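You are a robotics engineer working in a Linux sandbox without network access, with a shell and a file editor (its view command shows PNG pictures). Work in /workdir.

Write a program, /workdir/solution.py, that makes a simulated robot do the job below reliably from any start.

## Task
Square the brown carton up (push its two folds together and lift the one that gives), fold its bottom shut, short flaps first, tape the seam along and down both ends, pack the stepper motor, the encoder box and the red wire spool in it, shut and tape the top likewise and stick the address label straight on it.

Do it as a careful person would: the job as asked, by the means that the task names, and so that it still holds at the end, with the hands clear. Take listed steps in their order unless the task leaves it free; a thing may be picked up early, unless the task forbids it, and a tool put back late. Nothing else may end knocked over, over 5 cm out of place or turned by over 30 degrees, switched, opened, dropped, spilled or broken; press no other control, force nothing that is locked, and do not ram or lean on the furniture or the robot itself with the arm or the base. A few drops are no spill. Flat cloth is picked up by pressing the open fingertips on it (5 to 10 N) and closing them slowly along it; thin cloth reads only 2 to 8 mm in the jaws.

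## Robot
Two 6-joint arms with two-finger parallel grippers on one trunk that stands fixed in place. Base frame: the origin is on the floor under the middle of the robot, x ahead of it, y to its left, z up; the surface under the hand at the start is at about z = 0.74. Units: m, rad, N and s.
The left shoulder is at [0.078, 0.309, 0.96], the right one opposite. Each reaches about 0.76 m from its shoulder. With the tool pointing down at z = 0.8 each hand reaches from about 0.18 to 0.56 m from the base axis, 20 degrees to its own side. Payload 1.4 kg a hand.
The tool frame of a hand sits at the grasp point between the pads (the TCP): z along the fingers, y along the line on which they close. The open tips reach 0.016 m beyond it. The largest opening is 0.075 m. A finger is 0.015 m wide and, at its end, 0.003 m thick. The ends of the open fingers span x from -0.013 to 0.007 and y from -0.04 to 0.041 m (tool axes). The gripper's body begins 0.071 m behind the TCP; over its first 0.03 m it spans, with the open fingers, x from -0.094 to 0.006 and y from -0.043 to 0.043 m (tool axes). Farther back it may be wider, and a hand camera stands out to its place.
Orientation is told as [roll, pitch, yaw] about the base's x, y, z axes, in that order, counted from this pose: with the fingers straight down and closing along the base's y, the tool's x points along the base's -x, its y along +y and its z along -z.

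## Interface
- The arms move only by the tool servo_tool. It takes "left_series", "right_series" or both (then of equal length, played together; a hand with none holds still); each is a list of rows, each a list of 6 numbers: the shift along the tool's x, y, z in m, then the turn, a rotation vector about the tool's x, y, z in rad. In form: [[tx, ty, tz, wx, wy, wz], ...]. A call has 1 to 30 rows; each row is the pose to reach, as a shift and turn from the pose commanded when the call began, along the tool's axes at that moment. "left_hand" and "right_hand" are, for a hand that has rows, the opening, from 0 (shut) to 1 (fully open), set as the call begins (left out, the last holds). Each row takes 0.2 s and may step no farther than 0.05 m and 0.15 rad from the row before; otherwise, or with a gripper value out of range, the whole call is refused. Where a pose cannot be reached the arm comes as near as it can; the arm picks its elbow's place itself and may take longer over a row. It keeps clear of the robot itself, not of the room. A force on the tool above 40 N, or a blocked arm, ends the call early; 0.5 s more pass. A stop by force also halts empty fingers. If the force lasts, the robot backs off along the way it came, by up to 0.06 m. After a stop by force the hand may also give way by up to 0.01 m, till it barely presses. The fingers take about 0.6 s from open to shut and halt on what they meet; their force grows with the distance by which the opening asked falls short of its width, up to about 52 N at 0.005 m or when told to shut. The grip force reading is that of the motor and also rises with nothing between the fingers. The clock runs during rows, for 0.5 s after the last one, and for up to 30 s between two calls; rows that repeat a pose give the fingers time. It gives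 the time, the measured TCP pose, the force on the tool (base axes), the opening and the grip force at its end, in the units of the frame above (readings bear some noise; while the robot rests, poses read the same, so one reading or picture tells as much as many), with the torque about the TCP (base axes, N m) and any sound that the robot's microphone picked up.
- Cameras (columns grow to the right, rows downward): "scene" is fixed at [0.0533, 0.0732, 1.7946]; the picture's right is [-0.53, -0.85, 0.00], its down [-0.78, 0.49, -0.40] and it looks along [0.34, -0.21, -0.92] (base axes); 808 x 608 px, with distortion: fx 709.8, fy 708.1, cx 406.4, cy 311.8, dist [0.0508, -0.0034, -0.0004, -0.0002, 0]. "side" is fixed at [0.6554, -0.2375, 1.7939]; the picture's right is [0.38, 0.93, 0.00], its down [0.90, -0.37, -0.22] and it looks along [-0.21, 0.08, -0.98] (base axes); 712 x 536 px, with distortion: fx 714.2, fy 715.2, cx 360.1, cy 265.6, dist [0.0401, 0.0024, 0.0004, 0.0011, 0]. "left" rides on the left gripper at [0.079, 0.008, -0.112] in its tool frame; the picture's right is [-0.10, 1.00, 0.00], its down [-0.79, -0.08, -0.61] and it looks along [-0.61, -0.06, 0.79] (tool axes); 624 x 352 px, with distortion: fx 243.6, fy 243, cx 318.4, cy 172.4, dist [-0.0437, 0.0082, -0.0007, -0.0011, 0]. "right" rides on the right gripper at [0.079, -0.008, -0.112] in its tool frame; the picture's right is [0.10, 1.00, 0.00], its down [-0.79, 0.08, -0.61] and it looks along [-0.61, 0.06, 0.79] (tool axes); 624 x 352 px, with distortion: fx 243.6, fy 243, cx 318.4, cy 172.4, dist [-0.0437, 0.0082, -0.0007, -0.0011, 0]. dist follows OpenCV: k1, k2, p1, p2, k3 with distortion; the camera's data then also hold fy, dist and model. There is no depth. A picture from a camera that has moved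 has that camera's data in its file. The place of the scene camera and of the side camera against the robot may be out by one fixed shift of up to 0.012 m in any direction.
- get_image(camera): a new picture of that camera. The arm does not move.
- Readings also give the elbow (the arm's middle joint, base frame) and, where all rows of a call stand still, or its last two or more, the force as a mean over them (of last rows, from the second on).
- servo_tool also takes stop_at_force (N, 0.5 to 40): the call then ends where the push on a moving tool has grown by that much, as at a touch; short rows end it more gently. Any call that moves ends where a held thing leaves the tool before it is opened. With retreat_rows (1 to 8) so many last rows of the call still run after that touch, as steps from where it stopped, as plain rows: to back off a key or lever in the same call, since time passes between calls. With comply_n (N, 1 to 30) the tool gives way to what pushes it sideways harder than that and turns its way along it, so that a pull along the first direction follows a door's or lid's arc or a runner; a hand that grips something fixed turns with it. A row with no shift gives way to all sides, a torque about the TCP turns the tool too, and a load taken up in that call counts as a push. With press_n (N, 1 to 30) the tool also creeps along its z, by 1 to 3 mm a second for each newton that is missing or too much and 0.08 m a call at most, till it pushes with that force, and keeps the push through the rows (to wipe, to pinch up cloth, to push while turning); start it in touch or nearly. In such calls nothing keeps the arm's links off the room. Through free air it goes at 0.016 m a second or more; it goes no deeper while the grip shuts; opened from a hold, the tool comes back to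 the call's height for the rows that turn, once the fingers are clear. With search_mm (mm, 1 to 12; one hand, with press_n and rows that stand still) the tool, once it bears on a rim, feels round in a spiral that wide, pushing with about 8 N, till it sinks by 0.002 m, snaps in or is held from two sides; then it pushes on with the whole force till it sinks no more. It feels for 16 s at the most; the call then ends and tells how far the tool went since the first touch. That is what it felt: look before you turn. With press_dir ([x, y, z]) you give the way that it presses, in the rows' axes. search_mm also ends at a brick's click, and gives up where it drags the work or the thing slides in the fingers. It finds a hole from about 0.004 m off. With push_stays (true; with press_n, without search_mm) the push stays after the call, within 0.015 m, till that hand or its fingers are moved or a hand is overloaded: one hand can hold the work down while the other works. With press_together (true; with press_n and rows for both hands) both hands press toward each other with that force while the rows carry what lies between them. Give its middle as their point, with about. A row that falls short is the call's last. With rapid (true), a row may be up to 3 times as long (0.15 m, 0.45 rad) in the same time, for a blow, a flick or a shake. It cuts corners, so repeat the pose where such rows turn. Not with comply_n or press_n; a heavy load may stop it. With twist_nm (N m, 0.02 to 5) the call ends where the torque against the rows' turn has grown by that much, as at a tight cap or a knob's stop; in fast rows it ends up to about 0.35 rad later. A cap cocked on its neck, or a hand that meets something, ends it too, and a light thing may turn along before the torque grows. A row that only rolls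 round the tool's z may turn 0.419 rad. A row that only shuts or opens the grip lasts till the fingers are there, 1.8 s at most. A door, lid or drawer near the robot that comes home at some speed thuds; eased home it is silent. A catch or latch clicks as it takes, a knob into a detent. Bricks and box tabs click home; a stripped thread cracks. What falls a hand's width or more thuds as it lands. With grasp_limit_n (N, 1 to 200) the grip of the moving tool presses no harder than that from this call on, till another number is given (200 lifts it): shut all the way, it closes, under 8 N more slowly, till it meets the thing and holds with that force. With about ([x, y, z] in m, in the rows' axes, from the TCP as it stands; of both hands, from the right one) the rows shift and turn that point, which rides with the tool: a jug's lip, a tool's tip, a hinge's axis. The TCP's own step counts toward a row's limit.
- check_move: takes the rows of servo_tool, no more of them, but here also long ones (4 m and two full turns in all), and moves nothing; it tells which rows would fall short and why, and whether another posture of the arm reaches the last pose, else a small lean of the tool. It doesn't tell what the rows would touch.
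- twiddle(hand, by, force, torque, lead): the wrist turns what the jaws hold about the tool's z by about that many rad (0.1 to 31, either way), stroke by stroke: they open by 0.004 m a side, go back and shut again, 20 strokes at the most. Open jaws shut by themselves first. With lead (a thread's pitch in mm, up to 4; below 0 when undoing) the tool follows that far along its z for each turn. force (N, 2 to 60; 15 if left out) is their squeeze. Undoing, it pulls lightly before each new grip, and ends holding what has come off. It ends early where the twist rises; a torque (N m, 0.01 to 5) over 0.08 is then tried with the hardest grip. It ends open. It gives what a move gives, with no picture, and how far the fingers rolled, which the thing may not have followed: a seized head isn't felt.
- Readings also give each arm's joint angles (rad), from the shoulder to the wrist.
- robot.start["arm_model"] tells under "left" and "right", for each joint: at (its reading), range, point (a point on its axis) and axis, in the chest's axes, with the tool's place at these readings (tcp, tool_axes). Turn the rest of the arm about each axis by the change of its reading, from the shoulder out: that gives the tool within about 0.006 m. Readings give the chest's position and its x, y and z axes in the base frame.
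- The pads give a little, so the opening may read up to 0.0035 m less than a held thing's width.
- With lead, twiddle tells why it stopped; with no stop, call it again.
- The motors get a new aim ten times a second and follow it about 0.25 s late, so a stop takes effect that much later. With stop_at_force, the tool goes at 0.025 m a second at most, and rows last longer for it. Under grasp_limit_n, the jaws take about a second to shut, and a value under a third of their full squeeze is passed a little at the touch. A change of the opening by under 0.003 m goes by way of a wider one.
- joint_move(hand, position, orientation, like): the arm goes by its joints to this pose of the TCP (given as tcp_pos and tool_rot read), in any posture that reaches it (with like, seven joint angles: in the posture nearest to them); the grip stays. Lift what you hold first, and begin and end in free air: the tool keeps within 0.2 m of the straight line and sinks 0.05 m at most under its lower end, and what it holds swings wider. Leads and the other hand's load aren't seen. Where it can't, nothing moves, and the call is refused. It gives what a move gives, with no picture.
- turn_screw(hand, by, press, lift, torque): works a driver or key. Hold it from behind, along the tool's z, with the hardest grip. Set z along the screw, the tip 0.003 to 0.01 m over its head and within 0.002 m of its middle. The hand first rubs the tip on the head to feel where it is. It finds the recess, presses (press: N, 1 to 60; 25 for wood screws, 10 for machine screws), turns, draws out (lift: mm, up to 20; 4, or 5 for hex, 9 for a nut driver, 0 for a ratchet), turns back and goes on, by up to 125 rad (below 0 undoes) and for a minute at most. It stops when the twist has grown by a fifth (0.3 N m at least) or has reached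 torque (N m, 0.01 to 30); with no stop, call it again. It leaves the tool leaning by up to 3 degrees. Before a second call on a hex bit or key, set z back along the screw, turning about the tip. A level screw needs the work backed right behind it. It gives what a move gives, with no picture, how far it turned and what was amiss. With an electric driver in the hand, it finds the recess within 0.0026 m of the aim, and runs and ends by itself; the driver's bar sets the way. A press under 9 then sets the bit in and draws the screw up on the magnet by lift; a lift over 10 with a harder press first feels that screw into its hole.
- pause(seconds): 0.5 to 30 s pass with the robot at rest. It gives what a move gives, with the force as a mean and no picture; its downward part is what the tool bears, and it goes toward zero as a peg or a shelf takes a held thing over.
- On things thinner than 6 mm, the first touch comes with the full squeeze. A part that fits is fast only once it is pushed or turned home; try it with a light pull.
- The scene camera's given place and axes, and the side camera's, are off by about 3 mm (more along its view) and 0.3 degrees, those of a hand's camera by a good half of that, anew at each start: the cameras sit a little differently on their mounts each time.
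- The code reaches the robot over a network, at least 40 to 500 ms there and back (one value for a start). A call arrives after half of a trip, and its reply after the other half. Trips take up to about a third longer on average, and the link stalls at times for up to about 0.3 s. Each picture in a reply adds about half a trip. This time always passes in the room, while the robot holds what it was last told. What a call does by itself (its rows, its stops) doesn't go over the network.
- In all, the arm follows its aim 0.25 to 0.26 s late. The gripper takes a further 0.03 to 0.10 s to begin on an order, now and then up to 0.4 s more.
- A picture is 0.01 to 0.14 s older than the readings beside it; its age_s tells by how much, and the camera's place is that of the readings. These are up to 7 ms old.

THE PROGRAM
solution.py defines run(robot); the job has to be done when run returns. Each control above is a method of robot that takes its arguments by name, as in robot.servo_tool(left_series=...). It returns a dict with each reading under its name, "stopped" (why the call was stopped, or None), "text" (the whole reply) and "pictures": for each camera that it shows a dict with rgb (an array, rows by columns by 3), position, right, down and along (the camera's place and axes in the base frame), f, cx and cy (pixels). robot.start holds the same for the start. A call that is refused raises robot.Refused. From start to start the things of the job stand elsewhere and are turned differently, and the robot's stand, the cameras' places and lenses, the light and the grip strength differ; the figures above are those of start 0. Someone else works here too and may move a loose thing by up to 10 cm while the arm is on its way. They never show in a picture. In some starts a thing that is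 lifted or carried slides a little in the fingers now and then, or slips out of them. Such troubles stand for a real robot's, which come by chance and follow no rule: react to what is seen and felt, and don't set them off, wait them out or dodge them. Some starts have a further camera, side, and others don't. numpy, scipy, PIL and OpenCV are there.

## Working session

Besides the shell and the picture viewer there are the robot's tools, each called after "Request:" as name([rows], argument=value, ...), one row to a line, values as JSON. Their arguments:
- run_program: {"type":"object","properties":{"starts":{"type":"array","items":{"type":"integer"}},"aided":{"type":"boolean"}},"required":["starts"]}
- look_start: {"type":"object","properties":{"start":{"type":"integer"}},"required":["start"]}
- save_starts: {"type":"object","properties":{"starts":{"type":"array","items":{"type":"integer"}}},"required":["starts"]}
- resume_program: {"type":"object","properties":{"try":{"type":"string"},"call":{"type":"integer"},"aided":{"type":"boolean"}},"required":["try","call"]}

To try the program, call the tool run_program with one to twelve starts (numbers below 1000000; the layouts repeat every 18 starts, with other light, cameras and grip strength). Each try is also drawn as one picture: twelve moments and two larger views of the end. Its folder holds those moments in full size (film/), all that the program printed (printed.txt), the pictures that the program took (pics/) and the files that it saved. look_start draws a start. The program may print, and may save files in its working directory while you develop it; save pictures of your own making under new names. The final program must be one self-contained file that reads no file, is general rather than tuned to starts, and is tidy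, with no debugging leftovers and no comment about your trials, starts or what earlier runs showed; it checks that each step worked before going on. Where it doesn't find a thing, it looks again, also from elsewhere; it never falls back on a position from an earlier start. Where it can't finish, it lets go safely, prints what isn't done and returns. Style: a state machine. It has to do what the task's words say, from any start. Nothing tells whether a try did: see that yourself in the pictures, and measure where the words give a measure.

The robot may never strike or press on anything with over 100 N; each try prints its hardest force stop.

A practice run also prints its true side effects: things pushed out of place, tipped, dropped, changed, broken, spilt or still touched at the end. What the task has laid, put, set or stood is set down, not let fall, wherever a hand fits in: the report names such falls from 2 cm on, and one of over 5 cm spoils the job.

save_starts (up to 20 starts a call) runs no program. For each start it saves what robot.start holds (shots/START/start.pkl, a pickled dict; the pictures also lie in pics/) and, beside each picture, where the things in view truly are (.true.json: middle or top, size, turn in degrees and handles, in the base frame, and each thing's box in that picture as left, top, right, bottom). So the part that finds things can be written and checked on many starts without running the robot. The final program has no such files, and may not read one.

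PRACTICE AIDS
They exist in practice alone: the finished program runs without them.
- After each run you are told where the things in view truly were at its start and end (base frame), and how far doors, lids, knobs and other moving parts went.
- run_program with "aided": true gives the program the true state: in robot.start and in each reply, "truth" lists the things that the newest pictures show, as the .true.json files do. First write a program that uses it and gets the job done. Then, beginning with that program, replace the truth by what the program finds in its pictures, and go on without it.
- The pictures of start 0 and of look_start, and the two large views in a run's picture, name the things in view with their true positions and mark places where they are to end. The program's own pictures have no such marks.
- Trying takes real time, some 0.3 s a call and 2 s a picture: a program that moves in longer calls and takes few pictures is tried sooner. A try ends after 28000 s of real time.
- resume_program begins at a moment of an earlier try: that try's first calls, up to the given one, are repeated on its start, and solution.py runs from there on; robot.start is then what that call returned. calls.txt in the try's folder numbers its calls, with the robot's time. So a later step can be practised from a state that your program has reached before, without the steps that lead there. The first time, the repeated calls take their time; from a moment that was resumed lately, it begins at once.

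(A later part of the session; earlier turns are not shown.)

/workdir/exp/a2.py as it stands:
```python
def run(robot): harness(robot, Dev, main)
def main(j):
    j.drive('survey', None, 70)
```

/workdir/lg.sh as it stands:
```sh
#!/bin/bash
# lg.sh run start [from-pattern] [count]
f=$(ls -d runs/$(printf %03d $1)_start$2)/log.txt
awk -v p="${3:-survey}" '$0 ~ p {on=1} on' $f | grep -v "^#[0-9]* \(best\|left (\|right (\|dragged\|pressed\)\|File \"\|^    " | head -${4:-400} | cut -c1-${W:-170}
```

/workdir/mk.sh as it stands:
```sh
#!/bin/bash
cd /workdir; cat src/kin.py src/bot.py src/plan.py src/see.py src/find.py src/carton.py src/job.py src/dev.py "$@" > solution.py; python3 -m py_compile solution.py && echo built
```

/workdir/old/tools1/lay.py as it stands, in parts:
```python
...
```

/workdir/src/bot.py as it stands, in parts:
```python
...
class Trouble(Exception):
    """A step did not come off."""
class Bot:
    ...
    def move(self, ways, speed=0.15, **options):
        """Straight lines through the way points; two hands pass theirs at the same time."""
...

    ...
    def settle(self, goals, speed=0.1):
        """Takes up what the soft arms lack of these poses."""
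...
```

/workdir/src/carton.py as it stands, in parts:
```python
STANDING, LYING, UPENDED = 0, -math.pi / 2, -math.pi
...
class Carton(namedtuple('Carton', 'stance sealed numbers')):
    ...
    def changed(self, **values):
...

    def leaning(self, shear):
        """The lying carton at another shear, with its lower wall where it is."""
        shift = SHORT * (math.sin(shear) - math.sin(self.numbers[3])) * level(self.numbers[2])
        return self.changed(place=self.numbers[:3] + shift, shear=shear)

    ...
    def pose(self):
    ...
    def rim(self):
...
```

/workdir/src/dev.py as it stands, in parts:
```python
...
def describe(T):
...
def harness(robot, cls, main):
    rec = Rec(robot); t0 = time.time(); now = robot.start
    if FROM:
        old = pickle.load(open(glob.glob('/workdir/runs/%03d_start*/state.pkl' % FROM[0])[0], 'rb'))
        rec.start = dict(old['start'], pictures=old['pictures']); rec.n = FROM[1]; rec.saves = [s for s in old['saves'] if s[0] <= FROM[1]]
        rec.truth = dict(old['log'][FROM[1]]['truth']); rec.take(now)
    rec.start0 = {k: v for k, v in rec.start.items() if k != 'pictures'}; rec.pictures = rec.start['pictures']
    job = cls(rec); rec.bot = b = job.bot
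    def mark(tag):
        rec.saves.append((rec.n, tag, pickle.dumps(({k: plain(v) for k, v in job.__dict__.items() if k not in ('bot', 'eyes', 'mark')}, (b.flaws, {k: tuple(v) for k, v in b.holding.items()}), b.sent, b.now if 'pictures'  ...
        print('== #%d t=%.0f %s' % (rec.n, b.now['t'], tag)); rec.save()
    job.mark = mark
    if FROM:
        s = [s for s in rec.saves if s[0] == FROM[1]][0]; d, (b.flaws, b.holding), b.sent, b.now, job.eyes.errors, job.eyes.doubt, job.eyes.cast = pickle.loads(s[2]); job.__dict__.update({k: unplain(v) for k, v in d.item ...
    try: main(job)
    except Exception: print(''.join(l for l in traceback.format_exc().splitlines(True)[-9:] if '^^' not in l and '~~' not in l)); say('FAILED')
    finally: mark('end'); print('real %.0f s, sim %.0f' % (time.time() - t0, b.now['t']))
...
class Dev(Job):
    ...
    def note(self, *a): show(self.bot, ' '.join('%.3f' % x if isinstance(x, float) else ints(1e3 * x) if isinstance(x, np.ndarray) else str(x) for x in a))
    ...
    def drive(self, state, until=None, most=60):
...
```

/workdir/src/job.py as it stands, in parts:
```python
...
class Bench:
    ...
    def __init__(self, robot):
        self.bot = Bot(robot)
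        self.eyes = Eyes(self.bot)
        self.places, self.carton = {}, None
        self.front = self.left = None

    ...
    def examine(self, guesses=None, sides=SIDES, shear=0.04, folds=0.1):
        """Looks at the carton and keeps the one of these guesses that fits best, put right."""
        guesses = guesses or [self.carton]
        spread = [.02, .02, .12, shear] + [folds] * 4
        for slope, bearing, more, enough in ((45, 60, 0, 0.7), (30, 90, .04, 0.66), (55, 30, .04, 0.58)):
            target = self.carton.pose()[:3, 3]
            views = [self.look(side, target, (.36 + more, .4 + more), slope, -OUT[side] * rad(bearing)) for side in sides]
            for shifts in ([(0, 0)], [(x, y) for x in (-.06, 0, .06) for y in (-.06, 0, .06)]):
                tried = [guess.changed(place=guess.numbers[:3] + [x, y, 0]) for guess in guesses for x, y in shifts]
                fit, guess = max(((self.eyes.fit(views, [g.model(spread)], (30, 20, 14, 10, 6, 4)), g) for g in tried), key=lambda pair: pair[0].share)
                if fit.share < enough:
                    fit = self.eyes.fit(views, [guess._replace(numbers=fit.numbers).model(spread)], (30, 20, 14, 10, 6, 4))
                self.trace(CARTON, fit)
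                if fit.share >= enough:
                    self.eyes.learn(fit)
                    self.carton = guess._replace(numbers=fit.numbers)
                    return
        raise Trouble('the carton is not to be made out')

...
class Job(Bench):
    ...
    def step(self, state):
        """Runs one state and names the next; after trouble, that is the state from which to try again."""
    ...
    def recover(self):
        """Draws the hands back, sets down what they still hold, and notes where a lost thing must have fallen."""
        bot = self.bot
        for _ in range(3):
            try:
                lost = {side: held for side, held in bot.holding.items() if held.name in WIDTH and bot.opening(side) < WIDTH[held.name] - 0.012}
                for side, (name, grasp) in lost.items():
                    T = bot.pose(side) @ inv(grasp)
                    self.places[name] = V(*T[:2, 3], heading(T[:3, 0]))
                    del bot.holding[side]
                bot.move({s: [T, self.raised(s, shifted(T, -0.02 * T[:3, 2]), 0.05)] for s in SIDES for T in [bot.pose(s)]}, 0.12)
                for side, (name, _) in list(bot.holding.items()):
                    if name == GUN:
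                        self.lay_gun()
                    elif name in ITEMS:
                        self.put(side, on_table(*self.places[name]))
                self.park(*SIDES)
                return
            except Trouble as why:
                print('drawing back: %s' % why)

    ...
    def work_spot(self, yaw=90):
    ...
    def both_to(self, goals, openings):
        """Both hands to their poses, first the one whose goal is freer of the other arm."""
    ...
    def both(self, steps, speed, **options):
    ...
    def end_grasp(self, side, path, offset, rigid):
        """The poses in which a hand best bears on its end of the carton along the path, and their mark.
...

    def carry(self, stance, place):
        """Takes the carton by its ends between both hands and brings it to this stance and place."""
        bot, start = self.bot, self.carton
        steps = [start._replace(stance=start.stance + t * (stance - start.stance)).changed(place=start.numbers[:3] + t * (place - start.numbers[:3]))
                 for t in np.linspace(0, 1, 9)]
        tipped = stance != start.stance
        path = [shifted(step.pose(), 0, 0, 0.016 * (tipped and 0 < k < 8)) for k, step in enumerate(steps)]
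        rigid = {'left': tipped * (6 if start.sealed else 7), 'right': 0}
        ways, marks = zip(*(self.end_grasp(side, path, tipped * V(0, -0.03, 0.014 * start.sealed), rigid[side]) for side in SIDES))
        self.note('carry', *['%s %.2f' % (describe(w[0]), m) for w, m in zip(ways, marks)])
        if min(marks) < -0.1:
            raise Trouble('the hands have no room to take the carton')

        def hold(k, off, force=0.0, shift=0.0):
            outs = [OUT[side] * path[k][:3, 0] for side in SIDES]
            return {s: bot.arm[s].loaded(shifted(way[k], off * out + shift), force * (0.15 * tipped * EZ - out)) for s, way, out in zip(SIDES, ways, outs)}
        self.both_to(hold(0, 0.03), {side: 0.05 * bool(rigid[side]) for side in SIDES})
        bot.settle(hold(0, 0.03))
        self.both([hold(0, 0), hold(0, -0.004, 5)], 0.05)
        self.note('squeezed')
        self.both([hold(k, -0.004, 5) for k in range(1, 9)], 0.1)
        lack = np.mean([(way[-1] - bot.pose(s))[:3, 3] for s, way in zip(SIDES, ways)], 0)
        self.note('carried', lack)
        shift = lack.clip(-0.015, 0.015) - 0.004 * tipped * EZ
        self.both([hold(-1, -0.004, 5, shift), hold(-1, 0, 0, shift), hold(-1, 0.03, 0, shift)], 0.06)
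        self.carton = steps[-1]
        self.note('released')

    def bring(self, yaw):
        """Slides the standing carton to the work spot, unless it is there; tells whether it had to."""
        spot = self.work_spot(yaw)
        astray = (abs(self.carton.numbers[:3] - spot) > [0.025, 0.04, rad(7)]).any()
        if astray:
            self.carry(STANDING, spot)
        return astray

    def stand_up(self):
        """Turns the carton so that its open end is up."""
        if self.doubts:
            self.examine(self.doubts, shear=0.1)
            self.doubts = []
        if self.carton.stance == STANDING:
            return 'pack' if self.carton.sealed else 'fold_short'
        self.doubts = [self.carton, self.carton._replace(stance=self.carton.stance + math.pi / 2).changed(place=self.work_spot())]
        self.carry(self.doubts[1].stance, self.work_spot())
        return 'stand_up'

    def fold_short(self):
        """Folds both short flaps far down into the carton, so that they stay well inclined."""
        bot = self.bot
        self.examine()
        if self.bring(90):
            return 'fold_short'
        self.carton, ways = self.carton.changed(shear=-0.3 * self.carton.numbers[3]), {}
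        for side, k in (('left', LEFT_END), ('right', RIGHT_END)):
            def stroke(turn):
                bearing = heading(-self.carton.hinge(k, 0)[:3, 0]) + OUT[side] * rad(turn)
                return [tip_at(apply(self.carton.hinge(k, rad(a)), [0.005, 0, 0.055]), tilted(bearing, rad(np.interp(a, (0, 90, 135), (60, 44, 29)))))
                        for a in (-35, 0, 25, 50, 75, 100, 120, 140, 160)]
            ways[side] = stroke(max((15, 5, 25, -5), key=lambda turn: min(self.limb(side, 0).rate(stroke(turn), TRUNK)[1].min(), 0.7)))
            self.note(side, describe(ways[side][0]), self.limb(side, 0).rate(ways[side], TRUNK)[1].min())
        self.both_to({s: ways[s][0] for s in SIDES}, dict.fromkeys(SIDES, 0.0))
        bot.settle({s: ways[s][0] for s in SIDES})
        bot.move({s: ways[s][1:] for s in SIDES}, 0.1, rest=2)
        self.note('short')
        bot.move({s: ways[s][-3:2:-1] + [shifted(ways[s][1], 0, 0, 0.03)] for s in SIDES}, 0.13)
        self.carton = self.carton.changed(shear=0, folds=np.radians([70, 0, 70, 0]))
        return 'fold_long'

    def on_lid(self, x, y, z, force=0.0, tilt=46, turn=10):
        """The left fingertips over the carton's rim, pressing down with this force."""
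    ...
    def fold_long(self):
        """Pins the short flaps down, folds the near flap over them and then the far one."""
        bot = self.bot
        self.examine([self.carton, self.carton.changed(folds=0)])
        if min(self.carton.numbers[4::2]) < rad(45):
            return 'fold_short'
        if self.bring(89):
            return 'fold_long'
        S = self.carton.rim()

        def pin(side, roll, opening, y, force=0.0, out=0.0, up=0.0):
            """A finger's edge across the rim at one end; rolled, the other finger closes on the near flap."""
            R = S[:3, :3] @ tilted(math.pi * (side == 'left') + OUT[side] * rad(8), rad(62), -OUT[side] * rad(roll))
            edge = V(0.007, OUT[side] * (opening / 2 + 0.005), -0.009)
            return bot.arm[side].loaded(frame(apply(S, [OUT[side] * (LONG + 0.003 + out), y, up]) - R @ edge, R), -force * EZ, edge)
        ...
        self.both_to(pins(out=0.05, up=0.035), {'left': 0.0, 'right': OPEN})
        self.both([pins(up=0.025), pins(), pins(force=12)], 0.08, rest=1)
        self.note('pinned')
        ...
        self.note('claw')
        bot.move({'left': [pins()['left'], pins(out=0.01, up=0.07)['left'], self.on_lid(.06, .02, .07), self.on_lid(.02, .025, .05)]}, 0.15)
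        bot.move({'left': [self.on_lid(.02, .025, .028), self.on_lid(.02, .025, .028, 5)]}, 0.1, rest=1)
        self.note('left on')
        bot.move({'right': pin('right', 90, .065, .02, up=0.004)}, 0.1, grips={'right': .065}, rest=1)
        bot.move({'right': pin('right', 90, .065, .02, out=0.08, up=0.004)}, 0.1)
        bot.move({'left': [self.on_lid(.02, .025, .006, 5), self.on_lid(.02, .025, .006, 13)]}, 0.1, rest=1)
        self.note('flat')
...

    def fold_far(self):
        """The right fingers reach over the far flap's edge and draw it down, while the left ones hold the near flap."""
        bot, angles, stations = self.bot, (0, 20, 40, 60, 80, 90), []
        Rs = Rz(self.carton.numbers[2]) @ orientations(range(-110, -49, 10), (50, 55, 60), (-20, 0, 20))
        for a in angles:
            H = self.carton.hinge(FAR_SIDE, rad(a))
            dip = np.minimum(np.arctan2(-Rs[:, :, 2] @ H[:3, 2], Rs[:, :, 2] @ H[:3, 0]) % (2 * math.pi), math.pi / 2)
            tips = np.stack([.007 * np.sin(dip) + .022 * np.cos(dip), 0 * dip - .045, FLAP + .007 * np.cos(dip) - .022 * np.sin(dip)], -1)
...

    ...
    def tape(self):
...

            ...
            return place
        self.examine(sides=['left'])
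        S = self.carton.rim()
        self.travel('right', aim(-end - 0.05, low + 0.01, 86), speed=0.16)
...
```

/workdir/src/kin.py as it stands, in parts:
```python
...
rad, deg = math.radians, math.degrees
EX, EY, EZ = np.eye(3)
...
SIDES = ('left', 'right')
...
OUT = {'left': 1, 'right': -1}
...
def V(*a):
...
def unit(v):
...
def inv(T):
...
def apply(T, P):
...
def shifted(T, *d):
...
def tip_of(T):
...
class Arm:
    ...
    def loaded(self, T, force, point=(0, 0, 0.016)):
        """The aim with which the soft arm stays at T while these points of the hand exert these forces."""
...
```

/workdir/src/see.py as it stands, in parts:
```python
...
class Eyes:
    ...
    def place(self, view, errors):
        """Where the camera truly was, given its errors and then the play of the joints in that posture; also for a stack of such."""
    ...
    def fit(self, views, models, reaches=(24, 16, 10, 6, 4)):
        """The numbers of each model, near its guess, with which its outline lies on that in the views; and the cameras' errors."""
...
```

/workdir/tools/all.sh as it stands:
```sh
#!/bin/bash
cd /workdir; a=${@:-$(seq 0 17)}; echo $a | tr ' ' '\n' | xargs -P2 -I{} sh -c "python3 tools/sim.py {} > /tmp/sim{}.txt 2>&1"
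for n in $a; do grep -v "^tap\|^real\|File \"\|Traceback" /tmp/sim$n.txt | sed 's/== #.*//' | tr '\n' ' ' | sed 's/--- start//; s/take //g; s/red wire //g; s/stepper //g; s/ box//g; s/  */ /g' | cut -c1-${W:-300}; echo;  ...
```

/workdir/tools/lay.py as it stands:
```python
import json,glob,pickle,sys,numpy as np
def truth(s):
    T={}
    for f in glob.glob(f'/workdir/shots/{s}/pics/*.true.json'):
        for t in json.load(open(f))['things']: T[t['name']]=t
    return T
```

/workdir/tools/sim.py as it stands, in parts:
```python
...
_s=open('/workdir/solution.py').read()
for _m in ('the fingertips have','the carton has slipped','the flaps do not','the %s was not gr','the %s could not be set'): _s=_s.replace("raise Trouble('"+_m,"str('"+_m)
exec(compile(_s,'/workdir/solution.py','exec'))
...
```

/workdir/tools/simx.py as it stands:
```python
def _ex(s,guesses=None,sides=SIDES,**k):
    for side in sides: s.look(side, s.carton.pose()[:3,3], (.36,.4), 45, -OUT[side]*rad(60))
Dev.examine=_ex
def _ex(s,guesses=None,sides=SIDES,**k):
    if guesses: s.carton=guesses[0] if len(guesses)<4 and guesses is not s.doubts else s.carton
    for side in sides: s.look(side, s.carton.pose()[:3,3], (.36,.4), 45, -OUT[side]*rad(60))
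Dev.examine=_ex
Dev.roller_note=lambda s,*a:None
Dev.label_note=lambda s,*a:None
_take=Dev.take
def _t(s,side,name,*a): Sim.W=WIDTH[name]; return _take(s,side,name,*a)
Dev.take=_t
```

```bash
cd /workdir && python3 - <<'E'
p='src/job.py'; s=open(p).read()
def rep(a, b, n=1):
    global s
    assert s.count(a) >= 1, a
    s = s.replace(a, b)
rep("        self.places, self.carton = {}, None\n", "        self.places, self.carton, self.examined = {}, None, None\n")
rep('''put right."""
        guesses = guesses or [self.carton]
''', '''put right."""
        if not guesses and self.carton is self.examined:
            return
        guesses = guesses or [self.carton]
''')
rep("                    self.carton = guess._replace(numbers=fit.numbers)\n", "                    self.carton = self.examined = guess._replace(numbers=fit.numbers)\n")
rep('''must have fallen."""
        bot = self.bot
''', '''must have fallen."""
        bot, self.examined = self.bot, None
''')
rep("        self.examine(sides=['left'])\n", "        self.examine([self.carton], ['left'])\n")
a=s.index("    def carry("); b=s.index("    def stand_up(")
s=s[:a]+'''    def carry(self, stance, place):
        """Takes the carton by its ends between both hands and brings it to this stance and place.

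        As long as no flap holds it square, the hands bear somewhat askew, so that their squeeze squares it."""
        bot, start, shear = self.bot, self.carton, self.carton.numbers[3]
        steps = [start._replace(stance=start.stance + t * (stance - start.stance)).changed(place=start.numbers[:3] + t * (place - start.numbers[:3]), shear=0)
                 for t in np.linspace(0, 1, 9)]
        tipped = stance != start.stance
        askew = start.slack() * math.copysign(0.014 + 0.03 * abs(shear), rad(6) - shear)
        path = [shifted(step.pose(), 0, 0, 0.016 * (tipped and 0 < k < 8)) for k, step in enumerate(steps)]
        rigid = {'left': tipped * (6 if start.sealed else 7), 'right': 0}
        ways, marks = zip(*(self.end_grasp(side, path, tipped * V(0, -0.03, 0.014 * start.sealed) + OUT[side] * askew * EY, rigid[side]) for side in SIDES))
        self.note('carry', *['%s %.2f' % (describe(w[0]), m) for w, m in zip(ways, marks)])
        if min(marks) < -0.1:
            raise Trouble('the hands have no room to take the carton')

        def hold(k, off, force=0.0, shift=0.0):
            line = unit(tip_of(ways[0][k]) - tip_of(ways[1][k]))
            return {s: bot.arm[s].loaded(shifted(way[k], off * OUT[s] * path[k][:3, 0] + shift), force * (0.1 * tipped * EZ - OUT[s] * line))
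                    for s, way in zip(SIDES, ways)}
        clear = 0.028 + 0.04 * abs(shear)
        self.both_to(hold(0, clear), {side: 0.05 * bool(rigid[side]) for side in SIDES})
        bot.settle(hold(0, clear))
        self.both([hold(0, 0), hold(0, -0.003, 5)], 0.04)
        self.note('squeezed')
        self.both([hold(k, -0.003, 5) for k in range(1, 9)], 0.1)
        lack = np.mean([(way[-1] - bot.pose(s))[:3, 3] for s, way in zip(SIDES, ways)], 0)
        self.note('carried', lack)
        shift = lack.clip(-0.015, 0.015) - 0.004 * tipped * EZ
        self.both([hold(-1, -0.003, 5, shift), hold(-1, 0, 0, shift), hold(-1, 0.03, 0, shift)], 0.05)
        self.carton = steps[-1]
        self.note('released')

    def bring(self, yaw):
        """Slides the standing carton to the work spot and squares it, unless it stands so; tells whether it had to."""
        spot = self.work_spot(yaw)
        astray = (abs(self.carton.numbers[:4] - [*spot, 0]) > [0.025, 0.04, rad(7), rad(6 if self.carton.slack() else 90)]).any()
        if astray:
            self.carry(STANDING, spot)
        return astray

'''+s[b:]
rep('''        self.carton, ways = self.carton.changed(shear=-0.3 * self.carton.numbers[3]), {}
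''', '''        self.carton, ways = self.carton.changed(shear=0), {}
''')
rep('''        self.carton = self.carton.changed(shear=0, folds=np.radians([70, 0, 70, 0]))
        return 'fold_long'
''', '''        folded = self.carton = self.carton.changed(folds=np.radians([70, self.carton.numbers[5], 70, self.carton.numbers[7]]) ** 0 * [rad(70), 0, rad(70), 0])
        self.examine()
        if (abs(self.carton.numbers - folded.numbers)[:4] < [0.025, 0.025, rad(12), rad(8)]).all():
            return 'fold_long'
        self.carton = self.carton.changed(folds=0)
        return 'fold_short'
'''.replace("np.radians([70, self.carton.numbers[5], 70, self.carton.numbers[7]]) ** 0 * [rad(70), 0, rad(70), 0]", "np.radians([70, 0, 70, 0])"))
rep('''        self.examine([self.carton, self.carton.changed(folds=0)])
        if min(self.carton.numbers[4::2]) < rad(45):
            return 'fold_short'
''', '''        self.examine()
''')
rep('''        bot.move({'right': pin('right', 90, .065, .02, up=0.004)}, 0.1, grips={'right': .065}, rest=1)
        bot.move({'right': pin('right', 90, .065, .02, out=0.08, up=0.004)}, 0.1)
''', '''        bot.move({'right': pin('right', 90, .065, .02, 2)}, 0.1, grips={'right': .065}, rest=1)
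        bot.move({'right': [pin('right', 90, .065, .02, out=out, up=up) for out, up in ((0.008, 0.012), (0.03, 0.028), (0.08, 0.045))]}, 0.06)
        self.note('out')
''')
rep("self.on_lid(.02, .025, .028, 5)]}, 0.1, rest=1)", "self.on_lid(.02, .025, .028, 6)]}, 0.1, rest=1)")
rep("[self.on_lid(.02, .025, .006, 5), self.on_lid(.02, .025, .006, 13)]", "[self.on_lid(.02, .025, .006, 6), self.on_lid(.02, .025, .006, 11)]")
rep('''        bot, angles, stations = self.bot, (0, 20, 40, 60, 80, 90), []
''', '''        bot, angles, stations = self.bot, (0, 20, 40, 60, 80, 90), []
        self.examine(sides=['right'])
        if self.carton.numbers[7] < rad(78) or abs(apply(inv(self.carton.rim()), tip_of(bot.pose('left')))[1] - 0.03) > 0.03:
            raise Trouble('the near flap is not held flat')
''')
open(p,'w').write(s)
p='src/carton.py'; s=open(p).read()
rep('''    def leaning(self''', '''    def slack(self):
        """Whether nothing keeps it square yet."""
        return not self.sealed and self.numbers[4] < 0.5

    def leaning(self''')
open(p,'w').write(s)
E
sed -n 1,248p src/see.py | grep -n "def \|class " ; sed -n '/def shoot/,/^    def [a-z]*(/p' src/see.py | head -40; cat > exp/b1.py <<'E'
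FROM = (40, 111)
def run(robot): harness(robot, Dev, main)
def main(j):
    j.examined = None; j.TROUBLES = 0
    j.drive(None, None, 30)
E
sed -i "s#glob.glob('/workdir/runs/%03d_start\*/state.pkl' % FROM\[0\])#glob.glob('/workdir/runs/%03d_start%d/state.pkl' % (FROM[0], START))#" src/dev.py; grep -n "FROM\[0\]" src/dev.py | cut -c1-150
./mk.sh exp/a2.py; (W=1500 timeout 500 tools/all.sh 0 | tail -30 | cut -c250-); grep -i "trouble\|error\|RECOVER\|FAILED" /tmp/sim0.txt | head; tail -2 /tmp/sim0.txt | cut -c1-200
```

```text
7:def edges(*half):
11:def solid(T, *half):
16:def solids(boxes):
20:def drum(T, radius, half):
26:def own_hand(opening):
33:def sample(image, uv):
38:class View:
41:    def __init__(self, camera, picture, angles=None):
53:    def balance(self, cast):
60:    def project(self, points):
64:    def pull(self, points, normals):
70:    def hull(self, points):
79:    def mask(self, parts):
86:    def hide(self, parts, margin=3):
89:    def hide_balls(self, centres, radii):
94:    def outline(self, parts, spacing=5):
117:    def borders(self, places, likeness, reach):
134:class Eyes:
142:    def __init__(self, bot):
150:    def slot(self, camera):
153:    def shoot(self, camera):
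171:    def place(self, view, errors):
179:    def fit(self, views, models, reaches=(24, 16, 10, 6, 4)):
223:    def learn(self, fit):
230:    def balance(self, views, card):
240:    def vantage(self, side, target, Rs, distance):
    def shoot(self, camera):
        bot = self.bot
        picture = bot.robot.get_image(camera=camera)['pictures'][camera]
        view = View(camera, picture, bot.read_angles(camera) if camera in SIDES else None)
        if camera in SIDES:
            view.hide([apply(bot.reading(camera), part) for part in own_hand(bot.opening(camera))])
        else:
            view.hide(solids(TRUNK[:1]))
        view.balance(self.cast[camera])
        view.pose = self.place(view, np.r_[self.errors[self.slot(camera)], np.zeros(6)])
        for side in SIDES:
            if side != camera:
                arm, q = bot.arm[side], bot.angles(side)
                shoulder, elbow = arm.joints(q)[:2]
                view.hide_balls(*Limb(arm, bot.opening(side)).body(q))
                view.hide_balls(np.linspace(shoulder - .08 * EZ, elbow, 9), [.045] * 9)
        return view

    def place(self, view, errors):
71:        old = pickle.load(open(glob.glob('/workdir/runs/%03d_start%d/state.pkl' % (FROM[0], START))[0], 'rb'))
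built
 32) 0.73 (71 72 42) 0.90; left (-75 59 0) 1.00; right (64 59 0) 1.00; pins (-81 62 0)0.78 (82 62 14)0.44 (82 62 89)0.46 0.92; far (10 59 0) (10 50 0) 1.00; carry (-82 77 -30) 0.86 (79 66 174) 0.85; gun () 1.00 6; beside (-100 59 -60) 1.00; gun () 1.00 6; carry (-48 56 18) 0.82 (79 66 -140) 0.92; carry (-68 77 62) 0.50 (90 55 -135) 0.84; stage () 0.61 0.71; left motor (-87 12 -71) (0 4 0) 0.60; right motor (0 52 0) (80 52 0) 0.61; right encoder (-15 48 0) (-70 48 0) 0.40; right spool (0 4 0) (90 4 0) 0.28; left (-75 59 0) 1.00; right (74 59 0) 0.88; pins (-82 62 0)0.78 (82 62 14)0.46 (82 62 89)0.61 1.13; fold_far: the near flap is not held flat pins (-82 62 0)0.78 (82 62 14)0.46 (82 62 89)0.61 1.13; fold_far: the near flap is not held flat pins (-82 62 0)0.78 (82 62 14)0.46 (82 62 89)0.61 1.13; fold_far: the near flap is not held flat pins (-82 62 0)0.78 (82 62 14)0.46 (82 62 89)0.61 1.13; Not done: the job is left off at the step "fold far". TOO MUCH TROUBLE 
TOO MUCH TROUBLE
== #341 t=788 end
real 62 s, sim 788
```

```bash
cd /workdir && grep -n "slipped\|do not lie" tools/sim.py tools/simx.py | cut -c1-260; sed -i "s/'the flaps do not/'the near flap is not', 'the flaps do not/" tools/sim.py;  grep -c "near flap" tools/sim.py
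```

```text
tools/sim.py:3:for _m in ('the fingertips have','the carton has slipped','the flaps do not','the %s was not gr','the %s could not be set'): _s=_s.replace("raise Trouble('"+_m,"str('"+_m)
1
```

Request:
run_program(starts=[3,10,0], aided=true)

```text
start 3: the program ran to its end; ended at 358 s after 159 calls; force stops 0; side effects: none; picture: runs/041_start3/film.png
truly, at the start (base frame, m): brown carton middle [0.387, -0.095, 0.742], turned -64.0 degrees; stepper motor middle [0.44, 0.177, 0.77], turned -176.0 degrees; brown carton inside top [0.351, -0.113, 0.823], turned -64.0 degrees; encoder box middle [0.278, 0.196, 0.762], turned -15.0 degrees; red wire spool middle [0.344, 0.103, 0.759], turned -45.0 degrees; address label middle [0.588, 0.142, 0.815], turned -115.0 degrees; brown carton left bottom flap middle [0.299, -0.105, 0.748], turned to 0.0 degrees (shut 90.0, open 0.0); brown carton front bottom flap middle [0.309, -0.133, 0.742], turned to 0.0 degrees (shut 90.0, open 0.0); brown carton left wall middle [0.373, -0.068, 0.748], turned to 2.0 degrees (shut 90.0, open 0.0); brown carton left top flap middle [0.447, -0.032, 0.748], turned to 0.0 degrees (shut 90.0, open 0.0); brown carton back bottom flap middle [0.38, -0.277, 0.751], turned to 0.0 degrees (shut 90.0, open 0.0); brown carton front top flap middle [0.464, -0.057, 0.742], turned to 0.0 degrees (shut 90.0, open 0.0); brown carton back wall middle [0.458, -0.238, 0.751], turned to 178.0 degrees (shut 90.0, open 0.0); brown carton right bottom flap middle [0.397, -0.302, 0.745], turned to -0.0 degrees (shut 90.0, open 0.0); brown carton right wall middle [0.471, -0.266, 0.745], turned to 2.0 degrees (shut 90.0, open 0.0); brown carton back top flap middle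 [0.535, -0.2, 0.751], turned to 0.0 degrees (shut 90.0, open 0.0)
truly, at the end (base frame, m): brown carton middle [0.466, -0.162, 0.742], turned -88.0 degrees; stepper motor middle [0.44, 0.177, 0.77], turned -176.0 degrees; brown carton inside top [0.426, -0.163, 0.823], turned -88.0 degrees; encoder box middle [0.278, 0.196, 0.762], turned -15.0 degrees; red wire spool middle [0.284, 0.058, 0.759], turned -42.0 degrees; address label middle [0.588, 0.142, 0.815], turned -115.0 degrees; brown carton right bottom flap middle [0.387, -0.295, 0.821], turned to 0.0 degrees (shut 90.0, open 0.0); red tape gun middle [0.444, -0.511, 0.769], turned 10.0 degrees; brown carton back bottom flap middle [0.38, -0.202, 0.901], turned to 0.0 degrees (shut 90.0, open 0.0); brown carton right wall middle [0.47, -0.292, 0.821], turned to 76.5 degrees (shut 90.0, open 0.0); brown carton back wall middle [0.467, -0.199, 0.901], turned to 103.5 degrees (shut 90.0, open 0.0); brown carton right top flap middle [0.552, -0.289, 0.821], turned to -0.0 degrees (shut 90.0, open 0.0); brown carton back top flap middle [0.553, -0.196, 0.901], turned to 0.0 degrees (shut 90.0, open 0.0); brown carton front bottom flap middle [0.379, -0.164, 0.742], turned to 0.3 degrees (shut 90.0, open 0.0)
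truly, parts that move: brown carton left bottom flap turns from 90 (shut) to 0 (open) degrees: 0 at the start, 0 to 0.9 on the way, 0.8 at the end; brown carton front bottom flap turns from 90 (shut) to 0 (open) degrees: 0 at the start, 0 to 0.3 on the way, 0.3 at the end; brown carton left wall turns from 90 (shut) to 0 (open) degrees: 2 at the start, 2 to 135 on the way, 76.5 at the end; brown carton left top flap turns from 90 (shut) to 0 (open) degrees: 0 at the start, 0 to 0.2 on the way, 0.2 at the end; brown carton back bottom flap turns from 90 (shut) to 0 (open) degrees: 0 at the start, 0 to 0 on the way, 0 at the end; brown carton front top flap turns from 90 (shut) to 0 (open) degrees: 0 at the start, 0 to 5.6 on the way, 1.2 at the end; brown carton back wall turns from 90 (shut) to 0 (open) degrees: 178 at the start, 45 to 178 on the way, 103.5 at the end; brown carton right bottom flap turns from 90 (shut) to 0 (open) degrees: -0 at the start, -0 to -0 on the way, 0 at the end

start 10: the program ran to its end; ended at 352 s after 154 calls; force stops 0; side effects: none; picture: runs/041_start10/film.png
truly, at the start (base frame, m): brown carton middle [0.45, -0.11, 0.742], turned -90.0 degrees; stepper motor middle [0.615, 0.005, 0.77], turned -65.0 degrees; brown carton inside top [0.41, -0.11, 0.823], turned -90.0 degrees; encoder box middle [0.308, 0.22, 0.762], turned 65.0 degrees; red wire spool middle [0.505, 0.165, 0.759], turned 92.0 degrees; address label middle [0.575, 0.145, 0.815], turned -90.0 degrees; brown carton left bottom flap middle [0.368, -0.08, 0.748], turned to 0.0 degrees (shut 90.0, open 0.0); brown carton front bottom flap middle [0.364, -0.11, 0.742], turned to 0.0 degrees (shut 90.0, open 0.0); brown carton left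 wall middle [0.45, -0.08, 0.748], turned to 2.0 degrees (shut 90.0, open 0.0); brown carton back bottom flap middle [0.364, -0.27, 0.751], turned to 0.0 degrees (shut 90.0, open 0.0); brown carton right bottom flap middle [0.368, -0.3, 0.745], turned to -0.0 degrees (shut 90.0, open 0.0); brown carton back wall middle [0.45, -0.27, 0.751], turned to 178.0 degrees (shut 90.0, open 0.0); brown carton left top flap middle [0.532, -0.08, 0.748], turned to 0.0 degrees (shut 90.0, open 0.0); brown carton front top flap middle [0.536, -0.11, 0.742], turned to 0.0 degrees (shut 90.0, open 0.0); brown carton right wall middle [0.45, -0.3, 0.745], turned to 2.0 degrees (shut 90.0, open 0.0); brown carton back top flap middle [0.536, -0.27, 0.751], turned to 0.0 degrees (shut 90.0, open 0.0)
truly, at the end (base frame, m): brown carton middle [0.36, -0.165, 0.742], turned -85.0 degrees; stepper motor middle [0.397, 0.196, 0.77], turned -159.0 degrees; brown carton inside top [0.321, -0.169, 0.823], turned -85.0 degrees; encoder box middle [0.308, 0.22, 0.762], turned 65.0 degrees; red wire spool middle [0.505, 0.165, 0.759], turned 92.0 degrees; address label middle [0.575, 0.145, 0.815], turned -90.0 degrees; brown carton right bottom flap middle [0.289, -0.301, 0.821], turned to -0.0 degrees (shut 90.0, open 0.0); brown carton right wall middle [0.371, -0.294, 0.821], turned to 77.2 degrees (shut 90.0, open 0.0); brown carton back bottom flap middle [0.277, -0.208, 0.901], turned to 0.3 degrees (shut 90.0, open 0.0); brown carton back wall middle [0.363, -0.2, 0.902], turned to 102.8 degrees (shut 90.0, open 0.0); brown carton right top flap middle [0.453, -0.287, 0.821], turned to 0.6 degrees (shut 90.0, open 0.0); red tape gun middle [0.494, -0.511, 0.769], turned 10.0 degrees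; brown carton back top flap middle [0.449, -0.193, 0.901], turned to 0.1 degrees (shut 90.0, open 0.0); brown carton front bottom flap middle [0.274, -0.173, 0.743], turned to 1.1 degrees (shut 90.0, open 0.0); brown carton left bottom flap middle [0.27, -0.079, 0.822], turned to 1.3 degrees (shut 90.0, open 0.0)
truly, parts that move: brown carton left bottom flap turns from 90 (shut) to 0 (open) degrees: 0 at the start, 0 to 4.5 on the way, 1.3 at the end; brown carton front bottom flap turns from 90 (shut) to 0 (open) degrees: 0 at the start, 0 to 1.1 on the way, 1.1 at the end; brown carton left wall turns from 90 (shut) to 0 (open) degrees: 2 at the start, 2 to 135 on the way, 77.2 at the end; brown carton back bottom flap turns from 90 (shut) to 0 (open) degrees: 0 at the start, 0 to 0.3 on the way, 0.3 at the end; brown carton right bottom flap turns from 90 (shut) to 0 (open) degrees: -0 at the start, -0 to -0 on the way, -0 at the end; brown carton back wall turns from 90 (shut) to 0 (open) degrees: 178 at the start, 45 to 178 on the way, 102.8 at the end; brown carton left top flap turns from 90 (shut) to 0 (open) degrees: 0 at the start, 0 to 2.6 on the way, 1.3 at the end; brown carton front top flap turns from 90 (shut) to 0 (open) degrees: 0 at the start, 0 to 8.6 on the way, 1.1 at the end

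start 0: the program ran to its end; ended at 380 s after 170 calls; force stops 0; side effects: none; picture: runs/041_start0/film.png
truly, at the start (base frame, m): brown carton middle [0.403, -0.182, 0.742], turned -102.0 degrees; stepper motor middle [0.262, 0.188, 0.77], turned -16.0 degrees; brown carton inside top [0.364, -0.174, 0.823], turned -102.0 degrees; encoder box middle [0.319, 0.038, 0.762], turned -28.0 degrees; red wire spool middle [0.429, 0.018, 0.759], turned 152.0 degrees; address label middle [0.541, 0.103, 0.815], turned -97.0 degrees; brown carton left bottom flap middle [0.328, -0.135, 0.748], turned to 0.0 degrees (shut 90.0, open 0.0); brown carton front bottom flap middle [0.318, -0.164, 0.742], turned to 0.0 degrees (shut 90.0, open 0.0); brown carton left wall middle [0.409, -0.152, 0.748], turned to 2.0 degrees (shut 90.0, open 0.0); brown carton back bottom flap middle [0.286, -0.321, 0.751], turned to 0.0 degrees (shut 90.0, open 0.0); brown carton back wall middle [0.371, -0.338, 0.751], turned to 178.0 degrees (shut 90.0, open 0.0); brown carton left top flap middle [0.49, -0.169, 0.748], turned to 0.0 degrees (shut 90.0, open 0.0); brown carton front top flap middle [0.488, -0.199, 0.742], turned to 0.0 degrees (shut 90.0, open 0.0); brown carton back top flap middle [0.455, -0.356, 0.751], turned to 0.0 degrees (shut 90.0, open 0.0); label feeder middle [0.576, 0.099, 0.777], turned -97.0 degrees; carton leaflet middle [0.723, -0.229, 0.873], turned -79.0 degrees
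truly, at the end (base frame, m): brown carton middle [0.477, -0.168, 0.742], turned -81.0 degrees; stepper motor middle [0.262, 0.188, 0.77], turned -16.0 degrees; brown carton inside top [0.438, -0.175, 0.823], turned -81.0 degrees; encoder box middle [0.421, 0.13, 0.762], turned -13.0 degrees; red wire spool middle [0.344, 0.164, 0.759], turned 105.0 degrees; address label middle [0.541, 0.103, 0.815], turned -97.0 degrees; brown carton right bottom flap middle [0.416, -0.311, 0.821], turned to 0.0 degrees (shut 90.0, open 0.0); red tape gun middle [0.444, -0.561, 0.769], turned 10.0 degrees; brown carton back bottom flap middle [0.398, -0.22, 0.901], turned to 0.0 degrees (shut 90.0, open 0.0); brown carton right wall middle [0.498, -0.298, 0.821], turned to 76.2 degrees (shut 90.0, open 0.0); brown carton back wall middle [0.483, -0.206, 0.901], turned to 103.8 degrees (shut 90.0, open 0.0); brown carton right top flap middle [0.579, -0.285, 0.821], turned to -0.0 degrees (shut 90.0, open 0.0); brown carton front bottom flap middle [0.392, -0.182, 0.742], turned to 0.2 degrees (shut 90.0, open 0.0); brown carton back top flap middle [0.568, -0.192, 0.901], turned to 0.0 degrees (shut 90.0, open 0.0)
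truly, parts that move: brown carton left bottom flap turns from 90 (shut) to 0 (open) degrees: 0 at the start, 0 to 0.6 on the way, 0.6 at the end; brown carton front bottom flap turns from 90 (shut) to 0 (open) degrees: 0 at the start, 0 to 0.2 on the way, 0.2 at the end; brown carton left wall turns from 90 (shut) to 0 (open) degrees: 2 at the start, 2 to 135 on the way, 76.2 at the end; brown carton back bottom flap turns from 90 (shut) to 0 (open) degrees: 0 at the start, 0 to 0 on the way, 0 at the end; brown carton back wall turns from 90 (shut) to 0 (open) degrees: 178 at the start, 45 to 178 on the way, 103.8 at the end; brown carton left top flap turns from 90 (shut) to 0 (open) degrees: 0 at the start, 0 to 0.8 on the way, 0.8 at the end; brown carton front top flap turns from 90 (shut) to 0 (open) degrees: 0 at the start, 0 to 1 on the way, 0.9 at the end; brown carton back top flap turns from 90 (shut) to 0 (open) degrees: 0 at the start, 0 to 0 on the way, 0 at the end
```

```bash
cd /workdir && export W=180; for s in 3 10 0; do echo "### $s"; ./lg.sh 41 $s "== .*stand_up" 12 | grep -v "^==\|fit"; done; grep -c carried runs/041_start*/log.txt
```

```text
### 3
#90 carry (-61 66 50) 0.76 (72 72 42) 0.77 |l 372,45,975 lag 0,0,1 F -2,0,-1 |r 341,-206,983 lag -1,1,1 F 6,1,4 |C417,-139,742 y-87 t0 rw:76 
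#94 squeezed |l 414,-45,840 lag -3,-22,23 F 0,6,1 |r 424,-271,875 lag -6,13,3 F 2,-7,0 |C419,-161,742 y-88 t0 rw:89 
#95 carried -1,-1,-6 |l 443,-40,869 lag -2,-17,8 F -14,7,1 |r 479,-267,874 lag -5,14,-1 F -1,-2,2 |C468,-164,742 y-84 t0 rw:92 
#96 released |l 439,-9,850 lag 0,1,5 F 4,-1,0 |r 480,-303,858 lag 1,-1,-3 F -2,4,1 |C468,-164,742 y-84 t0 rw:77 
#100 carry (-74 79 45) 0.81 (73 60 9) 1.00 |l 363,-15,1012 lag 2,-1,-2 F -3,2,-1 |r 354,-265,1028 lag 0,1,0 F 0,-2,-2 |C463,-162,742 y-86 t0 rw:76 
#104 squeezed |l 453,-69,842 lag -6,-16,17 F -2,6,-1 |r 472,-295,873 lag -7,19,5 F 2,-6,0 |C472,-180,742 y-83 t0 rw:88 
#105 carried -2,-1,-7 |l 448,-41,872 lag -7,-10,1 F 1,4,2 |r 477,-267,872 lag -6,18,1 F -2,-3,4 |C479,-163,742 y-84 t0 rw:93 
#106 released |l 438,-9,851 lag -1,1,3 F -2,-2,-2 |r 477,-303,856 lag 1,-1,-1 F -2,1,0 |C479,-163,742 y-84 t0 rw:78 
### 10
#85 carry (-62 66 50) 0.75 (72 72 87) 0.81 |l 326,55,998 lag 1,0,4 F 1,0,-1 |r 342,-209,981 lag -4,1,1 F 7,-1,2 |C411,-136,742 y-89 t0 rw:77 
#89 squeezed |l 415,-40,839 lag -5,-26,25 F -1,8,-5 |r 418,-272,875 lag -4,12,2 F 2,-5,0 |C414,-167,743 y-90 t1 rw:96 
#90 carried -1,1,-10 |l 443,-43,871 lag -2,-14,6 F 1,4,0 |r 480,-268,880 lag -4,13,-8 F 5,-8,-2 |C468,-181,765 y-92 t10 lb:4 rw:111 
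#91 released |l 436,-7,847 lag 1,0,4 F -9,1,0 |r 479,-302,856 lag 0,0,-4 F -2,3,2 |C473,-181,742 y-89 t0 rw:90 
#95 carry (-75 68 32) 0.83 (71 60 9) 0.94 |l 362,-17,1010 lag 2,0,0 F -1,2,-1 |r 356,-264,1026 lag -1,0,2 F 3,0,1 |C473,-181,742 y-89 t0 rw:77 
#99 squeezed |l 479,-87,849 lag -8,-22,18 F -1,5,-4 |r 478,-313,876 lag -3,18,7 F 1,-5,0 |C475,-228,745 y-90 t2 rw:104 
#100 carried -6,-3,-21 |l 447,-42,881 lag -7,-11,-6 F 1,5,2 |r 485,-262,894 lag -15,14,-20 F 1,-6,5 |C400,-201,812 y-93 t38 ft:7 rt:-2 rw:117 
#101 released |l 433,-11,846 lag 1,0,1 F -10,-1,1 |r 474,-304,848 lag 0,-2,-2 F 2,-1,0 |C448,-176,742 y-94 t0 rw:87 
### 0
#101 carry (-62 66 50) 0.74 (71 60 54) 0.87 |l 327,-5,977 lag 4,1,-1 F -3,1,-1 |r 292,-253,978 lag -2,0,1 F 2,-1,1 |C377,-188,742 y-89 t0 rw:76 
#105 squeezed |l 373,-87,841 lag -6,-25,25 F 1,2,-4 |r 374,-317,874 lag -5,16,7 F -2,-5,0 |C386,-212,744 y-87 t1 rw:92 
#106 carried 1,-1,-4 |l 438,-40,867 lag 1,-17,10 F 13,3,1 |r 475,-268,872 lag -5,18,2 F -1,-5,2 |C477,-172,742 y-82 t0 rw:95 
#107 released |l 437,-9,851 lag 2,0,6 F 0,-1,-1 |r 479,-302,858 lag 1,-1,-1 F -2,2,0 |C477,-172,742 y-82 t0 rw:81 
#111 carry (-55 66 50) 0.87 (74 60 9) 0.84 |l 359,-16,1012 lag 3,1,-2 F -3,1,-1 |r 352,-264,1028 lag 1,0,0 F 1,-1,2 |C476,-172,742 y-83 t0 rw:76 
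#115 squeezed |l 460,-72,842 lag -4,-27,27 F 2,4,-4 |r 487,-300,873 lag -7,22,6 F -1,-6,0 |C492,-207,744 y-79 t1 rw:97 
#116 carried 1,1,-5 |l 438,-42,869 lag 1,-15,8 F 3,4,2 |r 477,-270,871 lag -8,21,2 F -3,-3,1 |C485,-181,743 y-82 t2 rw:98 
#117 released |l 438,-7,853 lag 1,0,4 F 4,0,0 |r 478,-301,859 lag 0,-1,-2 F -3,3,0 |C487,-181,742 y-82 t0 rw:87 
runs/041_start0/log.txt:7
runs/041_start10/log.txt:7
runs/041_start3/log.txt:7
```

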